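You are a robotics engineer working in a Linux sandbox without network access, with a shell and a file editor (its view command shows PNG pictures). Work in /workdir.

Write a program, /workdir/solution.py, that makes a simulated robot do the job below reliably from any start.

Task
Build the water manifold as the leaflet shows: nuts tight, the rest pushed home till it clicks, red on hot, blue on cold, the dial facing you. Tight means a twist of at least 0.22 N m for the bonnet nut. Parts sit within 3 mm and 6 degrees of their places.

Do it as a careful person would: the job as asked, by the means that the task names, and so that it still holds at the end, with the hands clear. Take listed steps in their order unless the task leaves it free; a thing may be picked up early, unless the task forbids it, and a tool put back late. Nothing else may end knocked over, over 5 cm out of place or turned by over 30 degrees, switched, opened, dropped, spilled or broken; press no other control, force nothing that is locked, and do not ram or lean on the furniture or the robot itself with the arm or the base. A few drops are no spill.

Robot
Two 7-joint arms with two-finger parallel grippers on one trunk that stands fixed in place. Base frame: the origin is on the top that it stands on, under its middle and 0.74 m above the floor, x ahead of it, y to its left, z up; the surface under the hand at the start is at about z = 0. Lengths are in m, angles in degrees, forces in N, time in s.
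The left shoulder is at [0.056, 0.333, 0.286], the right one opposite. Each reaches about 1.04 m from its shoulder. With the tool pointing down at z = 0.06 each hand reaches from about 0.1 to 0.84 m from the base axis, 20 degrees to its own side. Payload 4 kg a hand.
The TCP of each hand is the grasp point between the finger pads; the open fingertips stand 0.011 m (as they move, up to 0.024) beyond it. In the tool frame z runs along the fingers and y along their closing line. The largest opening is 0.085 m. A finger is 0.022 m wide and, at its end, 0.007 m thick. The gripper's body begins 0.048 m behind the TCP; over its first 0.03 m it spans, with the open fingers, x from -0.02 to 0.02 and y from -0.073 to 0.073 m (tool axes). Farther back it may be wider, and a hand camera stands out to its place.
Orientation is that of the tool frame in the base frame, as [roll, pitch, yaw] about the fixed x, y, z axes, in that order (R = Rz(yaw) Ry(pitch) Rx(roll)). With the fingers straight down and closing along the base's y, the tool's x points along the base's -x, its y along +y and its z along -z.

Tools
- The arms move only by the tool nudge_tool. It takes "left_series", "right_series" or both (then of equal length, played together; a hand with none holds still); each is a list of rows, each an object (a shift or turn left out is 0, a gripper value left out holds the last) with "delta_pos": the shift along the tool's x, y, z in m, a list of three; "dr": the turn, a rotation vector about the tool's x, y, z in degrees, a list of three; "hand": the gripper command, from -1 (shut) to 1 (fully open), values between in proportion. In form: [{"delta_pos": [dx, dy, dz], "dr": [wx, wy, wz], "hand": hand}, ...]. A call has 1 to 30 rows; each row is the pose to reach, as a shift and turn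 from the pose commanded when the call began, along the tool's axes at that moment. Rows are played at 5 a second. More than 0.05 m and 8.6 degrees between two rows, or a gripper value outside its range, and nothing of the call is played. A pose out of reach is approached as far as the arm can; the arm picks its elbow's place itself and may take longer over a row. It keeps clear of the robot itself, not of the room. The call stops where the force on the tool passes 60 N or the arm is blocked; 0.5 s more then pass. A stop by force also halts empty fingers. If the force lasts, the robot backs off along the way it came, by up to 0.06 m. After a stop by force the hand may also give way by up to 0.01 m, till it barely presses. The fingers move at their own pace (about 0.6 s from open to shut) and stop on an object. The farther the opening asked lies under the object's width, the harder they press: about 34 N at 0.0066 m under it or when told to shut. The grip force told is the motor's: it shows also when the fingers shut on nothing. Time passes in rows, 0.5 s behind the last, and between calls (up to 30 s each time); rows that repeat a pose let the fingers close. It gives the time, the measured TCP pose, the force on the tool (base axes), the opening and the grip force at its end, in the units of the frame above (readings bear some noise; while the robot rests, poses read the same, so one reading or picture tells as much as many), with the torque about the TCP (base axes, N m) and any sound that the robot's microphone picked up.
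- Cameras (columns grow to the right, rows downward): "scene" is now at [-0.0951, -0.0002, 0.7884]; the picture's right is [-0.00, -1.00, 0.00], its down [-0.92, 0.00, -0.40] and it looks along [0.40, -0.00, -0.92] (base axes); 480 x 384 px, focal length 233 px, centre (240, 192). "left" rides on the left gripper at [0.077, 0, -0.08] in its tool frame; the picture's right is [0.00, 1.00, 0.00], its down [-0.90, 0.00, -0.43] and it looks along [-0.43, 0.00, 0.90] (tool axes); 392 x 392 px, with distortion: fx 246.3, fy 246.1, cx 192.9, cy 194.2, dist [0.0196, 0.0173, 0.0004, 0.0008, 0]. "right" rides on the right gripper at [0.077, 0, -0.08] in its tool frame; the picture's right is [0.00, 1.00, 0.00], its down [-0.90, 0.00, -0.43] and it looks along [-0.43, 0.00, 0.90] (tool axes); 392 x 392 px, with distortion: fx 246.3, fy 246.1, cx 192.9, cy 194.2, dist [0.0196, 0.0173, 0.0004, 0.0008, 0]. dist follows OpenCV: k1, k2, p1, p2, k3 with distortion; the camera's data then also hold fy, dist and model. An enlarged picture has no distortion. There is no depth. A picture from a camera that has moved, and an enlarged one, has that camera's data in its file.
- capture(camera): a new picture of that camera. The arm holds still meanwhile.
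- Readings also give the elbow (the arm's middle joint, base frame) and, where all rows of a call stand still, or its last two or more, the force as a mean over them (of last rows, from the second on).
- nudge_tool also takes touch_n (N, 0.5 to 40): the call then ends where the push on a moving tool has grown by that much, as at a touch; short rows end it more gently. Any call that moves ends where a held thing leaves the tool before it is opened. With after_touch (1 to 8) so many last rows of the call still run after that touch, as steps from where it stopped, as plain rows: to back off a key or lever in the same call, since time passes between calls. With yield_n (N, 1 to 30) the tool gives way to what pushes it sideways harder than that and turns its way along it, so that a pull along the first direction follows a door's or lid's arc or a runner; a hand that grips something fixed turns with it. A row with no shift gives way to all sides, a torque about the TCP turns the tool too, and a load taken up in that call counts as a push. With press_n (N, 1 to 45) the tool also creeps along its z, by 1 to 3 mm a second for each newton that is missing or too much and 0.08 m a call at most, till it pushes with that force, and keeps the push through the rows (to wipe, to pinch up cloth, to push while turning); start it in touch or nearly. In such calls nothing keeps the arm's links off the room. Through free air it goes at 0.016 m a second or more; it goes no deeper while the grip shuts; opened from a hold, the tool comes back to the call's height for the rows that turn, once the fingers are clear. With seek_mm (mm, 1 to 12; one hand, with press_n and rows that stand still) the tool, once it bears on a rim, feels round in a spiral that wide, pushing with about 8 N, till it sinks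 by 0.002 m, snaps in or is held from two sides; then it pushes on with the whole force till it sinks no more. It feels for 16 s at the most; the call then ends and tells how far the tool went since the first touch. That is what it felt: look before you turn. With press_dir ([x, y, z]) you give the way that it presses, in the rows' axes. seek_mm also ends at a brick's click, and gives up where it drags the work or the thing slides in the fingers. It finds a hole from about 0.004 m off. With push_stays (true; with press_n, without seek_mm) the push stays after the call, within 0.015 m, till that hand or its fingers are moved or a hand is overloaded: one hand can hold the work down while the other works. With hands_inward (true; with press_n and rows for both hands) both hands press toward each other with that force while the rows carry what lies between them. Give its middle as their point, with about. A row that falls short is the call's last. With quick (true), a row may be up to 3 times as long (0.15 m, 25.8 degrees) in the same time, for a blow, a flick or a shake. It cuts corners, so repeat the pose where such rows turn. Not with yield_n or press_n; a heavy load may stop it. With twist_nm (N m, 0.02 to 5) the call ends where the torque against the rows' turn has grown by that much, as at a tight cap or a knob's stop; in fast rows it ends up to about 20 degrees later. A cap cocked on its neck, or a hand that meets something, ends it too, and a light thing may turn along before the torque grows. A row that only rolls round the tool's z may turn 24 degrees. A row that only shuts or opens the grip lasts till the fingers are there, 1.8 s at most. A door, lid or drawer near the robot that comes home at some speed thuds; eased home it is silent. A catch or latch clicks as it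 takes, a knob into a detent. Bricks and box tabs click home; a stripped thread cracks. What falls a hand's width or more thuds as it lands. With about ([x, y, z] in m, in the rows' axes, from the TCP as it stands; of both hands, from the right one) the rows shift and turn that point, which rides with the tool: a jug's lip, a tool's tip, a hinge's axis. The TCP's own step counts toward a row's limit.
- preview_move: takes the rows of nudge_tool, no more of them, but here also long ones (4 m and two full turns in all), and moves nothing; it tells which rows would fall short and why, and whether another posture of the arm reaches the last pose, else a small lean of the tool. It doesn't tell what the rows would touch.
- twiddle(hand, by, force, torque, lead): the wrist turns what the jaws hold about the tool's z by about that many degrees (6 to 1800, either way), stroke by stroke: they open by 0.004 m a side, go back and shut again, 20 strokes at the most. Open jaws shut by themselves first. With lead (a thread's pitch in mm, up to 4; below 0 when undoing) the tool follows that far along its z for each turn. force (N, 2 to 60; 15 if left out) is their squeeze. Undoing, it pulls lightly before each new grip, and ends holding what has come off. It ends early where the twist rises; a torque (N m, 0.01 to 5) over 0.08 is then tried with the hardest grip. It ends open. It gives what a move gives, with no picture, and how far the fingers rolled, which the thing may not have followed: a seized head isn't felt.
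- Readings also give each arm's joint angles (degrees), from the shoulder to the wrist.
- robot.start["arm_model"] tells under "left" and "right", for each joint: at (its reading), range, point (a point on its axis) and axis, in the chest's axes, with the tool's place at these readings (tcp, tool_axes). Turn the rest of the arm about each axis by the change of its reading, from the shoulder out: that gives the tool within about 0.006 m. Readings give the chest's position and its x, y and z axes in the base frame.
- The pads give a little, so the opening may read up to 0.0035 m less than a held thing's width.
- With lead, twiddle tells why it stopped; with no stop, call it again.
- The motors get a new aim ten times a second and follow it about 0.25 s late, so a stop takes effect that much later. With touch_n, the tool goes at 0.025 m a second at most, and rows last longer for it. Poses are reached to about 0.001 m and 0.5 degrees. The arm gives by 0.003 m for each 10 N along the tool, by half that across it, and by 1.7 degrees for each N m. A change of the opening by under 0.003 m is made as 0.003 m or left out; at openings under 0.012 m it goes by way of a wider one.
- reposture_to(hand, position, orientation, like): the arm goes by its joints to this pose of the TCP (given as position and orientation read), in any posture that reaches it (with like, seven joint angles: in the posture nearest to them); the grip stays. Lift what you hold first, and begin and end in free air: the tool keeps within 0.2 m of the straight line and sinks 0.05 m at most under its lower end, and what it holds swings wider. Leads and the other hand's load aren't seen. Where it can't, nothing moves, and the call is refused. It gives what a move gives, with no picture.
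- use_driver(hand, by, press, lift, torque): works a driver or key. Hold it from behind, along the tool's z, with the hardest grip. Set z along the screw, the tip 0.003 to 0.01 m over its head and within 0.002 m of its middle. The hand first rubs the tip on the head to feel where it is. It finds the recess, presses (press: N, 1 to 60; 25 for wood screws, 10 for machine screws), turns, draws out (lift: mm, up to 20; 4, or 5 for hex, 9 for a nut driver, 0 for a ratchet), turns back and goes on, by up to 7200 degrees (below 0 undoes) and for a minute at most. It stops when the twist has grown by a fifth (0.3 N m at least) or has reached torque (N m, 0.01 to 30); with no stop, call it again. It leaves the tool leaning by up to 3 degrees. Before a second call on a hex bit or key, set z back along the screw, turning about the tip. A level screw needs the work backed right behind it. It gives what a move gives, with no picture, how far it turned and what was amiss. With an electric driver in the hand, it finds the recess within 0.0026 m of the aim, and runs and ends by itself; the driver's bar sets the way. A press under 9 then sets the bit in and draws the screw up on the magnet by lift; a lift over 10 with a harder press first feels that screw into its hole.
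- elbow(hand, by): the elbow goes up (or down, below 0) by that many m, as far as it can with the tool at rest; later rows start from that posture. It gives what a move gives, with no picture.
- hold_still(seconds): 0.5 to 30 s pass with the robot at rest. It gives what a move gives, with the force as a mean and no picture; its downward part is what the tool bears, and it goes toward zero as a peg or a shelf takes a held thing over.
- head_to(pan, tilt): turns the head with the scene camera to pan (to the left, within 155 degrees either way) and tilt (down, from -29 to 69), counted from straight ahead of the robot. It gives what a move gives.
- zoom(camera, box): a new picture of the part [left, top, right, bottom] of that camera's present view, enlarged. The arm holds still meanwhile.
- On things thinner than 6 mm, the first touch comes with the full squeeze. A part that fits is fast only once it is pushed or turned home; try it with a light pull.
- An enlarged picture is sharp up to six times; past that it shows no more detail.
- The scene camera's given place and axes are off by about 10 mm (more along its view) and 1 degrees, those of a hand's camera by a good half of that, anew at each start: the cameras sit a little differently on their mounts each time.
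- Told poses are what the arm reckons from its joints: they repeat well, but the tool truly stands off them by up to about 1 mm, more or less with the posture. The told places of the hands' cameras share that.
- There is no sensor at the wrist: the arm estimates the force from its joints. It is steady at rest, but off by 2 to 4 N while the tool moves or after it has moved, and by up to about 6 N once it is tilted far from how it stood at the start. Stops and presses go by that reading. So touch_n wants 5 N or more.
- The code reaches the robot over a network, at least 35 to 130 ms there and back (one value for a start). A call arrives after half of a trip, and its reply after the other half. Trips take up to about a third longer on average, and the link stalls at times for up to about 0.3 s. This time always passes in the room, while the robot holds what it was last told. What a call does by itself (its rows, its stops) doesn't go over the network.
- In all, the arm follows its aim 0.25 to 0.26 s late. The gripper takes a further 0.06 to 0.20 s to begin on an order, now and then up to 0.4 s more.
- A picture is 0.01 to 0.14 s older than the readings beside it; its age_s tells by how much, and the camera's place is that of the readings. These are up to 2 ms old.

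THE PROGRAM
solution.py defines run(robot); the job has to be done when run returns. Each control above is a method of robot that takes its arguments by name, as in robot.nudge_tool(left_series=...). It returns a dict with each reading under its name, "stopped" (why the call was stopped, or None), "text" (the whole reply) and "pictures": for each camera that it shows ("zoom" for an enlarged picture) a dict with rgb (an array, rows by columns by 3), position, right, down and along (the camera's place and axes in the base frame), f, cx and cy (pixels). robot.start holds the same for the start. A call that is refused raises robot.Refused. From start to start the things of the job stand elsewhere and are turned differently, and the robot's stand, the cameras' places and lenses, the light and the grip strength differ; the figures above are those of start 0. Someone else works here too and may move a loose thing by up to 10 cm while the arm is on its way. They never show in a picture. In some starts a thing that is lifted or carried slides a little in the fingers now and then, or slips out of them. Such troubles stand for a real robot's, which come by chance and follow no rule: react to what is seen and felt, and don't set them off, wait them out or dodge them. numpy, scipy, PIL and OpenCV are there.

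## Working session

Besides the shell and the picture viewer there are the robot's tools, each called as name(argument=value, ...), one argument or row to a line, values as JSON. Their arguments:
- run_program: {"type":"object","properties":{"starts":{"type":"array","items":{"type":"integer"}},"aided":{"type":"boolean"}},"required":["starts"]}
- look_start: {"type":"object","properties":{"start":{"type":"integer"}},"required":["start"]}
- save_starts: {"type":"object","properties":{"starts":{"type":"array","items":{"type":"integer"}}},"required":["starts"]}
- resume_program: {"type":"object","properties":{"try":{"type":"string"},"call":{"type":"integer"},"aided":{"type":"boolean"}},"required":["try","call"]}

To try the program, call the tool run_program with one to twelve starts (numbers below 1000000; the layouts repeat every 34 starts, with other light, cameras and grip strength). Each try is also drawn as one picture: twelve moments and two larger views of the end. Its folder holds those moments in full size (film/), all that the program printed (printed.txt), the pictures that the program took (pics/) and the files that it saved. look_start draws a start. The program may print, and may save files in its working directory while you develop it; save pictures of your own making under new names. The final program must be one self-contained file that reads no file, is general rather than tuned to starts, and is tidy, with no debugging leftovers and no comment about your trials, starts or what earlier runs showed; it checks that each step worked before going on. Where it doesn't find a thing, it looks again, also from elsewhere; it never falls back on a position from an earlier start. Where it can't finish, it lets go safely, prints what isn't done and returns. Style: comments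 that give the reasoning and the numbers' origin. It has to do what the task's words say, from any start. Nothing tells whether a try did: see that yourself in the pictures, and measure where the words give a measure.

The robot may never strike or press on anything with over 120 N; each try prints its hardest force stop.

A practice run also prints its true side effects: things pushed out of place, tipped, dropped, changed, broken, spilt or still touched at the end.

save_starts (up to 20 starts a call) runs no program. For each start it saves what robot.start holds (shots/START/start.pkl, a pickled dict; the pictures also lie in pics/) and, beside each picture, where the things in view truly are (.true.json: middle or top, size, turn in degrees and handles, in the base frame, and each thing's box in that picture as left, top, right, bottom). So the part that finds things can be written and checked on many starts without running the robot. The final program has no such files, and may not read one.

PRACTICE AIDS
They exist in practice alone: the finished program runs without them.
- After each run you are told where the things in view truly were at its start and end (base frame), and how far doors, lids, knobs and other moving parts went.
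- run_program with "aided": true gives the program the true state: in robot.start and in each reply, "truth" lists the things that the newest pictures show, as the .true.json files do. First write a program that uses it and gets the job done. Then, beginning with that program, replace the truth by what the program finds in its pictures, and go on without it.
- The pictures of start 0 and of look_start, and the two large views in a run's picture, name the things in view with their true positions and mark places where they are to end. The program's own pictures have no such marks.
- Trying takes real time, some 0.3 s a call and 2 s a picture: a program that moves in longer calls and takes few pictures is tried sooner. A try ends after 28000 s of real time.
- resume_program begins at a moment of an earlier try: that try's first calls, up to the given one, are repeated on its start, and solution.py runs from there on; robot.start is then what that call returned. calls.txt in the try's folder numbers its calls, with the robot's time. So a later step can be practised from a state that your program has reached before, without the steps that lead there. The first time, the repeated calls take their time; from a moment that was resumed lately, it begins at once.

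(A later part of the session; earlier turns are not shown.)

```bash
cd /workdir; cat dev/stress.py; cat dev/scan.sh
```

```text
# ---- dev stress: drop carried parts on purpose ----
_follow = Room.follow
_rng = None
P_DROP = 0.35
def _drop_follow(self, arm, route):
    global _rng
    F = _S['F']
    if _rng is None: _rng = np.random.default_rng(int(abs(self.link.robot.start['pictures']['scene']['rgb'].astype(int).sum())))
    if not F.held or F.held.arm is not arm or _rng.random() > P_DROP: return _follow(self, arm, route)
    parts = [self.stretch(arm, a, b) for a, b in zip(route, route[1:])]
    T = np.concatenate([p[0] for p in parts]); J = np.concatenate([p[1] for p in parts]); seg = np.concatenate([[i] * len(p[0]) for i, p in enumerate(parts)])
    k = int(np.clip(_rng.uniform(-0.15, 1.1), 0, 1) * (len(T) - 1))
    if k > 1:
        r = _follow(self, arm, route[:seg[k] + 1] + [(T[k], J[k]) if k < len(T) - 1 else route[-1]])
        if r: return r
    v = T[min(k + 2, len(T) - 1), :3, 3] - T[k, :3, 3]
    v = unit(v * (1, 1, 0)) * 0.012 * (0 < k < len(T) - 8)
    L('DROP', F.held.part.kind.name, _d(apply(arm.pose @ F.held.hold, F.held.part.kind.centre)))
    arm.play([shift(v * s) @ arm.pose for s in (0, 1, 2, 3, 3)], F.held.width + 0.008)
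    arm.set_gap(0)
    raise Setback('stress drop')
Room.follow = _drop_follow
def _assemble(self):
    for slots in self.steps:
        if not persist(lambda: self.advance(slots), 7 * len(slots) + 8):
            L('LOST', [str(s) for s in slots if not s.done], [k.name for k in self.sight.missing()])
            for k in self.sight.missing():
                if k in [s.kind for s in slots]: k.count -= 1
            if slots[0].kind.family in ('cartridge', 'nut'):
                for i, s in enumerate(list(slots)):
                    if not s.done:
                        for later in self.steps[self.steps.index(slots) + 1:3]: later[:] = [t for t in later if t.pose[1, 3] != s.pose[1, 3]]
Fitter.assemble = _assemble
LIMIT = 5000
#!/bin/bash
for r in "$@"; do echo "== $r  PH $(grep -c 'press_home <' $r/log.txt) PD $(grep -c 'put_down fn' $r/log.txt) offers $(grep -c ' offer <' $r/log.txt) REF $(grep -c REFUSED $r/log.txt) snaps $(grep -c 'heard: snap' $r/log.txt) nuts $(grep -h 'fingers rolled' $r/log.txt | sed 's/.*fingers rolled: //' | cut -d. -f1 | tr '\n' ' ') $(grep -h 'heard' $r/log.txt | sed 's/.*heard: //; s/ stopped.*//' | grep -v '^snap$' | tr '\n' ' ')"; grep -n -E "PRINT" $r/log.txt | grep -v -E "is built|dial is 0" | cut -c1-150 | head -12; done
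```

```bash
cd /workdir && sed -n 505,600p runs/031_start20/log.txt | cut -c1-420; grep -n -i "refus" runs/031_start20/calls.txt | head
```

```text
 222    885   606    travel left [[ -15.7  484.7 1150.4] z[0.85, -0.0, 0.53]] arr(7,)
 223    889   608    travel right [[-343.2 -331.6   75.8] z[-0.35, 0.61, -0.71]] arr(7,) arr(0, 3)
 227    899   612    still_there right <red valve wheel upright [-374.7 -277.3    9.5] s0.92>
 228    899   613      . view right still_there
 228    899   613    =still_there True 
 229    901   614    . nudge r n3  p[-344.5 -333.    76. ] gap 56.1 f[ 2.   1.6 -0.6]
 230    904   616    . nudge r n16 {'touch_n': 8} p[-368.6 -290.9   26. ] gap 56.1 f[ 0.1  0.4 -0.5]
 231    906   617    . nudge r n2  p[-368.4 -289.9   26.2] gap 38.9 f[-0.6 -0.4 -1.1]
 231    906   617    hold_at_rest Plan(4.0 right <red valve wheel upright [-375.5 -278.6    9.5] s0.89> w40 tilt 45/45)
 232    906   617      . view right hold_at_rest
 232    906   617      judge settle red valve wheel moved [-0.7  1.   0. ] turned [0. 0. 0.] score 0.92 seen 0.97
 232    906   617    =hold_at_rest Held([[-8.3 -0.5 28.8] z[0.71, 0.0, -0.71]] n45 True) 
 233    908   619    . nudge r n6  p[-343.8 -333.4   88.1] gap 38.9 f[ 0.3  1.9 -1.7]
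 233    908   619  =pick True 
 233    908   619  put_in <wheel@68>
 233    908   619    offer <wheel@68> (0, 0)
 233    908   619      carry fn 0.024 [   0.    0. 1000.]
 233    908   619        travel right [[  3.8  53.9 152.2] z[-0.17, 0.69, -0.71]] arr(7,) arr(89, 3)
 235    910   621          REFUSED {'hand': 'right', 'position': [0.2918113406415923, -0.19772936873104577, 0.21611590461424146], 'like': [-10.155834170773659, 10.079400922950548, 0.0, 128.92478673155864, -38.05079540413133, 63.725878893345765, 52.4144378470198], 'orientation': [-142.95868275475237, -2.6990816187435325, 17.109432484602145]} from [-43.4, 43.5, 48.3, 124.6, -8.1, 64.4, -139.6]
 236    910   622          REFUSED {'hand': 'right', 'position': [0.34250181253863254, -0.16453291675716433, 0.19536911461178252], 'like': [-8.162650132530722, 22.529946151572712, 0.0, 123.51588776521945, -47.17667148307304, 63.91811024452639, 144.98972245936832], 'orientation': [179.68665069092876, -45.11458964153297, 103.8821244235949]} from [-43.4, 43.5, 48.3, 124.6, -8.1, 64.4, -139.6]
 237    910   622          REFUSED {'hand': 'right', 'position': [0.29168795555641613, -0.1978653531973909, 0.29351586474418784], 'like': [-10.056293288741365, 1.8417012528102177, 3.552713678800501e-14, 120.01424885898606, -34.33880862521271, 77.64855614682929, 42.29414959293618], 'orientation': [-143.04339808103046, -2.9821099175591983, 17.785631829236383]} from [-43.4, 43.5, 48.3, 124.6, -8.1, 64.4, -139.6]
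 237    910   622        !travel: there is no free route for the right arm
 237    910   622      !carry: there is no free route for the right arm
 237    910   622    !offer: there is no free route for the right arm
 237    910   622  !put_in: there is no free route for the right arm
 237    910   622  PRINT Setback: there is no free route for the right arm.
 238    912   624  . nudge r n7 {'touch_n': 20} p[-343.4 -333.3  138.4] gap 38.9 f[ 0.5  1.  -1.7]
 238    912   624  put_down fn
 238    912   624    carry fn 0.07 [   0.    0. 1000.]
 238    912   624      travel right [[-245.6 -348.4  104.1] z[-0.62, 0.34, -0.71]] arr(7,) arr(89, 3)
 239    912   624        REFUSED {'hand': 'right', 'position': [0.12945606329576373, -0.5032765296942829, 0.10394260697689976], 'like': [-46.72312983362307, 38.604824767655714, 0.0, 119.27589671324661, 13.964973335870562, 66.10739766479145, 5.515797932145631], 'orientation': [178.12191759839686, 44.79033062477472, -31.14652909936567]} from [-41.9, 40.6, 50.3, 124.1, -6.1, 67.6, -140.2]
 241    921   631      measure_hold
 242    921   631        . view right measure_hold
 242    921   631        like moved [-0. -0. -0.] turned 0.0 score 0.98
 242    921   631        like moved [-0.1  0.  -0.7] turned 0.6 score 0.98
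 242    921   631        like moved [-0.4  0.2 -0.8] turned 1.0 score 0.98
 242    921   631      =measure_hold view 
 242    921   631    =carry ([[-268.2 -335.2   19.6] z[0.87, -0.5, 0.0]], view) 
 243    925   634    . nudge r n15 {'touch_n': 8} p[-246.1 -348.5   39.4] gap 38.9 f[-0.7  0.6  1. ]
 244    927   636    . nudge r n9 {'touch_n': 8} p[-245.6 -348.6   33.6] gap 38.9 f[0.2 0.5 2.3]
 244    927   636    let_go
 245    928   637      . nudge r n2  p[-245.8 -348.7   32.5] gap 48.8 f[0.4 1.1 2. ]
 246    931   638      . nudge r n8  p[-201.7 -371.9   82.5] gap 48.8 f[ 0.2  1.  -0.1]
 247    931   639    . view right put_down
 247    931   639  take_stock (red valve wheel, blue valve wheel, blue valve wheel)
 247    931   639  =take_stock  missing []
 247    931   639  next_move (<wheel@68>, <wheel@-68>, <wheel@-135>)
 247    931   639  =next_move (Plan(2.4 right <red valve wheel lying [-258.7 -338.5   19.6] s0.79> w40 tilt 45/45), <wheel@68>) 
 247    931   639  pick Plan(2.4 right <red valve wheel lying [-258.7 -338.5   19.6] s0.79> w40 tilt 45/45)
 247    931   639    travel right [[-212.6 -364.8   79.1] z[-0.61, 0.35, -0.71]] arr(7,) arr(0, 3)
 249    940   643    still_there right <red valve wheel lying [-258.7 -338.5   19.6] s0.79>
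 250    940   643      . view right still_there
 250    940   643    =still_there True 
 251    942   644    . nudge r n3  p[-212.6 -365.5   79. ] gap 55.4 f[ 0.7  1.3 -1.4]
 252    945   646    . nudge r n17 {'touch_n': 8} p[-256.4 -341.2   29.9] gap 55.4 f[ 1.8 -0.  -0. ]
 253    947   646    . nudge r n2  p[-256.3 -341.3   29.8] gap 38.3 f[ 1.8 -0.  -0.1]
 253    947   646    hold_at_rest Plan(2.4 right <red valve wheel lying [-258.9 -339.3   19.6] s0.76> w40 tilt 45/45)
 254    947   647      . view right hold_at_rest
 254    947   647      judge settle red valve wheel moved [-0.6  1.4  0. ] turned [-0.   0.5 -0. ] score 0.78 seen 0.86
 254    947   647    =hold_at_rest Held([[ 2.6  1.4 17.1] z[-0.7, -0.01, -0.71]] n56 True) 
 255    949   648    . nudge r n6  p[-212.5 -364.6   91.7] gap 38.3 f[ 0.2  1.6 -0.3]
 255    949   648  =pick True 
 255    949   648  put_in <wheel@68>
 255    949   648    offer <wheel@68> (0, 0)
 255    949   648      carry fn 0.024 [   0.    0. 1000.]
 255    949   648        travel right [[  9.5  63.9 140. ] z[-0.61, 0.35, -0.71]] arr(7,) arr(89, 3)
 256    953   652          . repos r n0  p[-101.1 -150.9  156.3] gap 0.0 f[0.5 0.4 0.1] stopped (right hand): the held thing left the tool; the commanded pose is now the measured one
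 256    953   652        !travel: the right arm was stopped: stopped (right hand): the held thing left the tool; the commanded pose is now the measured one
 256    953   652      !carry: the right arm was stopped: stopped (right hand): the held thing left the tool; the commanded pose is now the measured one
 256    953   652    !offer: the right arm was stopped: stopped (right hand): the held thing left the tool; the commanded pose is now the measured one
 256    953   652  !put_in: the right arm was stopped: stopped (right hand): the held thing left the tool; the commanded pose is now the measured one
 256    953   652  PRINT Setback: the right arm was stopped: stopped (right hand): the held thing left the tool; the commanded pose is now the measured one.
 256    953   652  PRINT Setback: a red valve wheel slipped out of the fingers.
 256    953   652  take_stock (red valve wheel, blue valve wheel, blue valve wheel)
 256    953   652    survey
 256    953   652      travel right [[ -16.  -175.4 1150.7] z[0.85, -0.0, 0.53]] arr(7,)
 259    958   655      . view scene survey
 259    958   657    =survey  missing []
 259    958   657  =take_stock  missing []
 259    958   657  next_move (<wheel@68>, <wheel@-68>, <wheel@-135>)
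 259    958   657  =next_move (Plan(0.4 left <red valve wheel upright [-164.5 -119.5    9.5] s0.92> w40 tilt 0/0), <wheel@68>) 
 259    958   657  pick Plan(0.4 left <red valve wheel upright [-164.5 -119.5    9.5] s0.92> w40 tilt 0/0)
 259    958   657    travel left [[-164.6 -119.4   95.2] z[0.0, 0.0, -1.0]] arr(7,) arr(0, 3)
 262    967   661    . nudge l n2  p[-164.6 -119.2   95.1] gap 45.2 f[ 2.  -0.9 -0.4]
 262    967   661    still_there left <red valve wheel upright [-164.5 -119.5    9.5] s0.92>
 263    967   662      . view left still_there
 263    967   663    =still_there True 
 264    969   664    . nudge l n3  p[-164.6 -119.2   95.1] gap 56.1 f[ 2.  -0.8 -0.4]
 265    973   665    . nudge l n16 {'touch_n': 8} p[-165.2 -119.2   25.1] gap 56.1 f[0.1 0.1 0.8]
 266    975   666    . nudge l n2  p[-165.2 -119.3   25.2] gap 38.9 f[0.  0.3 1. ]
 266    975   666    hold_at_rest Plan(0.4 left <red valve wheel upright [-164.9 -119.4    9.5] s0.90> w40 tilt 0/0)
 267    975   667      . view left hold_at_rest
 267    975   667      judge settle red valve wheel moved [-0.3 -0.6  0. ] turned [0. 0. 0.] score 0.90 seen 1.00
 267    975   667    =hold_at_rest Held([[ 0.7  0.1 25.2] z[-0.0, 0.0, -1.0]] n58 True) 
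 268    976   668    . nudge l n6  p[-165.3 -119.8  108.1] gap 38.9 f[ 0.1 -1.1 -2.7]
 268    976   668  =pick True 
```

```bash
cd /workdir && for s in 18 19 22; do n=$(grep -n '!pick' runs/031_start$s/log.txt | head -1 | cut -d: -f1); echo "== $s"; sed -n "$((n-16)),$((n+6))p" runs/031_start$s/log.txt | cut -c1-260; done
```

```text
== 18
 263    957   602  take_stock (blue valve wheel, blue valve wheel)
 263    957   602  =take_stock  missing []
 263    957   602  next_move (<wheel@-68>, <wheel@-135>)
 263    957   603  =next_move (Plan(0.3 right <blue valve wheel upright [-190.9  341.1    9.5] s0.79> w40 tilt 0/0), <wheel@-68>) 
 263    957   603  pick Plan(0.3 right <blue valve wheel upright [-190.9  341.1    9.5] s0.79> w40 tilt 0/0)
 263    957   603    travel right [[-190.9  341.2   95.2] z[0.0, 0.0, -1.0]] arr(7,) arr(0, 3)
 265    968   607    . nudge r n2  p[-191.   341.4   95.3] gap 44.4 f[ 0.5 -1.6  0.6]
 265    968   607    still_there right <blue valve wheel upright [-190.9  341.1    9.5] s0.79>
 266    968   608      . view right still_there
 266    968   608    =still_there True 
 267    970   609    . nudge r n3  p[-189.7  342.    95. ] gap 55.7 f[ 1.1 -0.2 -1. ]
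 268    974   611    . nudge r n16 {'touch_n': 8} p[-189.5  341.5   25.2] gap 55.7 f[ 1.2 -0.1  1.5]
 269    975   612    . nudge r n2  p[-189.5  341.6   25.3] gap 0.0 f[ 1.  -0.1  1.3]
 270    977   612    . nudge r n2  p[-189.5  341.6   25.3] gap 55.9 f[1.  0.2 1.5]
 271    979   613    . nudge r n6  p[-190.7  341.5   95.2] gap 55.9 f[ 1.6  0.  -0.5]
 272    979   613    . view right pick
 272    979   615  !pick: the fingers did not get hold of a blue valve wheel
 272    979   615  PRINT Setback: the fingers did not get hold of a blue valve wheel.
 272    979   615  take_stock (blue valve wheel, blue valve wheel)
 272    979   615  =take_stock  missing []
 272    979   615  next_move (<wheel@-68>, <wheel@-135>)
 272    979   615  =next_move (Plan(0.3 right <blue valve wheel upright [-123.2  320.2    9.5] s0.78> w40 tilt 0/0), <wheel@-68>) 
 272    979   615  pick Plan(0.3 right <blue valve wheel upright [-123.2  320.2    9.5] s0.78> w40 tilt 0/0)
== 19
 151    539   356    . nudge l n8  p[ -0.1  67.9 171.6] gap 55.2 f[ 0.1 -1.2 -0.2]
 151    539   356  take_stock (bonnet nut, bonnet nut)
 151    539   356  =take_stock  missing []
 151    539   356  next_move (<nut@-68>, <nut@-135>)
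 151    539   356  =next_move (Plan(0.5 left <bonnet nut upright [-167.6  -75.8    7.5] s0.86> w38 tilt 0/0), <nut@-68>) 
 151    539   356  pick Plan(0.5 left <bonnet nut upright [-167.6  -75.8    7.5] s0.86> w38 tilt 0/0)
 151    539   356    travel left [[-167.5  -75.8   95.4] z[0.0, 0.0, -1.0]] arr(7,) arr(0, 3)
 152    547   358    still_there left <bonnet nut upright [-167.6  -75.8    7.5] s0.86>
 153    547   359      . view left still_there
 153    547   359    =still_there True 
 154    548   360    . nudge l n3  p[-167.2  -76.5   95.3] gap 55.2 f[ 0.8 -1.8 -0.5]
 155    552   361    . nudge l n16 {'touch_n': 8} p[-167.4  -77.5   25.1] gap 55.2 f[ 0.3 -0.1  1.2]
 156    554   361    . nudge l n2  p[-167.   -77.7   25. ] gap 0.0 f[0.6 0.2 0.2]
 157    555   362    . nudge l n2  p[-167.   -77.7   25. ] gap 54.0 f[0.5 0.2 0.2]
 158    557   363    . nudge l n6  p[-167.6  -76.    95.5] gap 54.0 f[-0.1 -0.9  0.3]
 159    557   363    . view left pick
 159    557   364  !pick: the fingers did not get hold of a bonnet nut
 159    557   364  PRINT Setback: the fingers did not get hold of a bonnet nut.
 159    557   364  take_stock (bonnet nut, bonnet nut)
 159    557   364  =take_stock  missing []
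 159    557   364  next_move (<nut@-68>, <nut@-135>)
 159    557   364  =next_move (Plan(0.5 left <bonnet nut upright [-142.9  -19.3    7.5] s0.86> w38 tilt 0/0), <nut@-68>) 
 159    557   364  pick Plan(0.5 left <bonnet nut upright [-142.9  -19.3    7.5] s0.86> w38 tilt 0/0)
== 22
 248    976   639  take_stock (blue valve wheel, blue valve wheel)
 248    976   639  =take_stock  missing []
 248    976   639  next_move (<wheel@-68>, <wheel@-135>)
 248    976   639  =next_move (Plan(0.6 right <blue valve wheel upright [-272.6  103.     9.5] s0.90> w40 tilt 15/15), <wheel@-68>) 
 248    976   639  pick Plan(0.6 right <blue valve wheel upright [-272.6  103.     9.5] s0.90> w40 tilt 15/15)
 248    976   639    travel left [[ -16.   184.1 1150.8] z[0.85, 0.0, 0.53]] arr(7,)
 250    982   641    travel right [[-266.7   81.8   94.9] z[-0.07, 0.25, -0.97]] arr(7,) arr(0, 3)
 252    993   645    still_there right <blue valve wheel upright [-272.6  103.     9.5] s0.90>
 253    993   646      . view right still_there
 253    993   646    =still_there True 
 254    994   647    . nudge r n3  p[-266.9   82.    95.4] gap 56.0 f[ 1.2  1.2 -0.3]
 255    998   648    . nudge r n17 {'touch_n': 8} p[-271.4  100.4   26.9] gap 56.0 f[0.3 1.5 0.6]
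 256   1000   648    . nudge r n2  p[-271.3  100.4   27. ] gap 0.0 f[0.1 1.3 0.5]
 257   1001   649    . nudge r n2  p[-271.4  100.4   27. ] gap 55.7 f[0.1 1.3 0.5]
 258   1003   650    . nudge r n6  p[-266.1   82.4   94.6] gap 55.7 f[ 0.5  0.1 -1.1]
 259   1003   650    . view right pick
 259   1003   651  !pick: the fingers did not get hold of a blue valve wheel
 259   1003   651  PRINT Setback: the fingers did not get hold of a blue valve wheel.
 259   1003   651  take_stock (blue valve wheel, blue valve wheel)
 259   1003   651    survey
 259   1003   651      travel right [[ -15.4 -475.7 1150.5] z[0.85, -0.0, 0.53]] arr(7,)
 262   1014   656      . view scene survey
 263   1014   658      . view scene survey
```

```bash
cd /workdir && awk 'length > 120 {print FILENAME":"FNR": "length": "$0}' src/*.py; cat dev/ed.py; python -m pyflakes dev/core.py 2>&1 | head
```

```text
src/1_geometry.py:108: 121:     return shift((*pose[:2, 3], 0)) @ turn(Z, math.degrees(math.atan2(pose[1, 0] - pose[0, 1], pose[0, 0] + pose[1, 1])))
src/2_kit.py:191: 130:                       [(19, 2.5, BARE, 1), (19, 9.5, colour, 1), (19, 14, colour, 1), (0, 11, colour, -1), (0, 16, colour, -1)])],
src/3_vision.py:210: 127:     confirmed = [m.profiles(max(1, round(0.6 * MM / m.view.pixel_size(apply(pose, model.centre)))))[0].max(1) for m in matches]
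src/3b_finder.py:50: 123:     middle, ring = (cv2.remap(view.colours, np.float32(view.project(circle(pose, radius, 19 * (facing > 0), 12)[0]))[None],
src/3b_finder.py:102: 124:     return max((fit for fit in fits if fit and not fit.overlaps(FIXTURES + BENCH)), key=lambda fit: fit.score, default=None)
src/3b_finder.py:122: 130:                            for a in np.radians(range(0, 360, 10)) for x in np.linspace(spots[:, 0].min(), spots[:, 0].max(), 15)])
src/3b_finder.py:130: 122:             best = trials[k] + climb(lambda t, _: score(trials[k] + t), np.array([0.006, 0.006, 8]), rounds=3, samples=40)
src/3b_finder.py:241: 123:                 and in_plain_view(view, part.kind, part.pose, 0.008 / part.pixel) and not part.overlaps(FIXTURES + leaflet)
src/3b_finder.py:263: 121:         soft = cv2.GaussianBlur(view.materials[..., material], (0, 0), max(0.6, 2 * MM / pixel_size))[::stride, ::stride]
src/3b_finder.py:274: 130:             if soft[tuple(np.rint(pixels[0, ::-1] / stride).astype(int))] > 0.8 and not hidden(leaflet, view.eye, place, -5 * MM):
src/3b_finder.py:285: 121:         solids = MANIFOLD + LABELS + leaflet + view.blockers + [solid for part in known + found for solid in part.solids]
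src/5_room.py:102: 123:             ways = ([Z * rise for rise in (0.03, 0.06, 0.09, 0.13, 0.19, 0.27)] + [-pose[:3, 2] * 0.05, -pose[:3, 2] * 0.1]
src/5_room.py:144: 126:         cost = 0.4 + abs((postures[:, None] - postures) * JOINT_LEVERS).max(-1) / 60 + loaded * 8 * heights * (0.15 + lengths)
src/6_sight.py:90: 123:         wishes = [(0.08, 0, 0), (-0.08, 0, -25), (0, 70, 0), (0.08, 170, 15), (0.1, -90, 0), (0, 45, -20), (0.05, -45, 15)]
src/6_sight.py:108: 125:                                               passes=(1, 0.5, 0.2)) for guess in (np.eye(4), rough)), key=lambda fit: fit[1])
src/6_sight.py:149: 123:         if part.kind.family in ("nut", "wheel") and pixel < 0.8 * MM:  # only a close view tells their two faces well apart
src/6_sight.py:163: 121:                and angle_between(old.view.eye - part.centre, part.view.eye - part.centre) > 20 for old in self.doubtful):
src/6_sight.py:233: 129:             tools, joints, cost = room.viewpoints(arm, self.grid[spot], 0.27, itertools.product(range(0, 360, 30), (-20, 0, 25)))
src/6_sight.py:267: 125:         pose, quality, _ = fit_edges([view], BENCH_MODEL, np.eye(4), freedoms((X, Y), (), 0.001) + freedoms([Z], (), 0.0003),
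src/7_planner.py:6: 127: GRIPS = {"cartridge": (26, ((36, 14), (42, 14))), "nut": (-99, ((7.5, 38), (7.5, 15))), "wheel": (-99, ((8, 39.5), (9.5, 19))),
src/7_planner.py:61: 122:                     yield Grasp(tool, width, (tilt_of(tool) / 45) ** 2 + max(0, 1 - bite / (7 * MM)) + 2 * abs(closing[2])
src/7_planner.py:85: 126:         if closed > 0 and distance(solids, apply(up[1:] @ inverse(tool) @ part.pose, part.kind.hull), 0.01).min() > -1.5 * MM:
src/7_planner.py:138: 123:                     cost += placing.cost + (abs((placing.joints - joints) * JOINT_LEVERS).max() / 110) ** 4  # a long carry
src/7_planner.py:148: 123:         return self.search(part, lambda arm, hold, width: self.into_slot(arm, but or part, hold, width, slot), enough, but)
src/7_planner.py:210: 133:             if plan := self.aside(other, [spot for spot in self.free_spots(other, other.centre) if norm(spot - part.centre) > 0.12]):
src/7_planner.py:228: 125:             tools = np.array([shift(top - way / 4) @ turn(Z, heading) @ turn(X, aside) @ turn(Y, along) @ turn(Z, yaw) @ DOWN
src/7_planner.py:230: 124:             tips = np.column_stack([np.sign(-tools[:, 2, :2].round(3)) * (0.011, 0.007), np.full(len(tools), fingertip(0))])
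src/7_planner.py:234: 122:             cost += ((leans[:, :2] / (45, 20)) ** 2).sum(1) + (leans[:, 2] % 180 > 0) - 150 * (openness[-1] - openness[0])
src/7_planner.py:236: 124:                 cost[usable] += crowding(np.min([room.hand_room(stage[usable], 0, solids) for stage in stages], 0) - 2 * MM)
src/7_planner.py:300: 127:                 if shut_in and (move := self.preparing_move([(part, next(slot for slot in slots if slot.kind is part.kind))])):
src/8_fitter.py:12: 127:                       for radius, first in ((2 * MM, 0), (3.5 * MM, 45)) for a in np.radians(np.add((0, 180, 90, 270), first))]
src/8_fitter.py:16: 137: SWAY = np.array([(2, 0), (4, 0), (5, 0), (5, 2), (3, 3), (3, 0), (3, -3), (5, -2), (7, 0), (3, 0), (0, 3), (0, 0), (0, -3), (0, 0)]) * MM
src/8_fitter.py:76: 128:         arm.play([shift(Z * LIFT) @ tool, *(between(shift(Z * LIFT) @ tool, lifted, share) for share in (0.2, 0.4, 0.7, 1, 1))])
src/8_fitter.py:90: 123:         return Held(arm, part, inverse(arm.pose) @ pose, plan.width, Likeness(view, part.kind, pose), part.rest != LEANING)
src/8_fitter.py:125: 131:             self.held = self.held._replace(hold=inverse(arm.pose) @ slid, sure=sure and score > 0.6 and part.kind.family != "stub")
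src/8_fitter.py:138: 124:             self.room.go(arm, shift(out * rise) @ placing.goal @ inverse(hold), placing.joints, apply(hold, part.kind.hull))
src/8_fitter.py:140: 125:             if not self.held.sure or norm(apply(self.held.hold, part.kind.hull) - apply(hold, part.kind.hull)).max() < 0.004:
src/8_fitter.py:216: 124:         ways = (freedoms([slot.out], (), 2.5 * MM if slot.loose else 0.3 * MM) + freedoms(slot.pose[:3, :2].T, (), 0.4 * MM)
src/8_fitter.py:254: 121:             tools = [shift(end + slot.out * 0.011 + Z * (fingertip(0) - 0.01)) @ turn(Z, yaw) @ DOWN for yaw in (0, 180)]
src/8_fitter.py:262: 123:         arm.play([shift(slot.out * back) @ arm.pose for back in (0.015, 0.03, 0.04, 0.04, 0.04)])  # a press aims that deep
src/8_fitter.py:294: 125:         arm, tool = self.go_above(np.array([shift(grip) @ turn(Z, yaw) @ DOWN for yaw in range(0, 360, 15)]), gap, slot.part)
def sub(f, old, new, n=1):
    p='/workdir/src/'+f; s=open(p).read()
    assert s.count(old)==n, (f, s.count(old), old[:80])
    open(p,'w').write(s.replace(old,new))
def cut(f, start, end, new):
    """Replace from the line starting with `start` up to (not including) `end`."""
    p='/workdir/src/'+f; s=open(p).read()
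    assert s.count(start)==1, (f, s.count(start), start)
    i=s.index(start); j=s.index(end,i+len(start)) if end else len(s)
    open(p,'w').write(s[:i]+new+s[j:])
python3.13: No module named pyflakes
```

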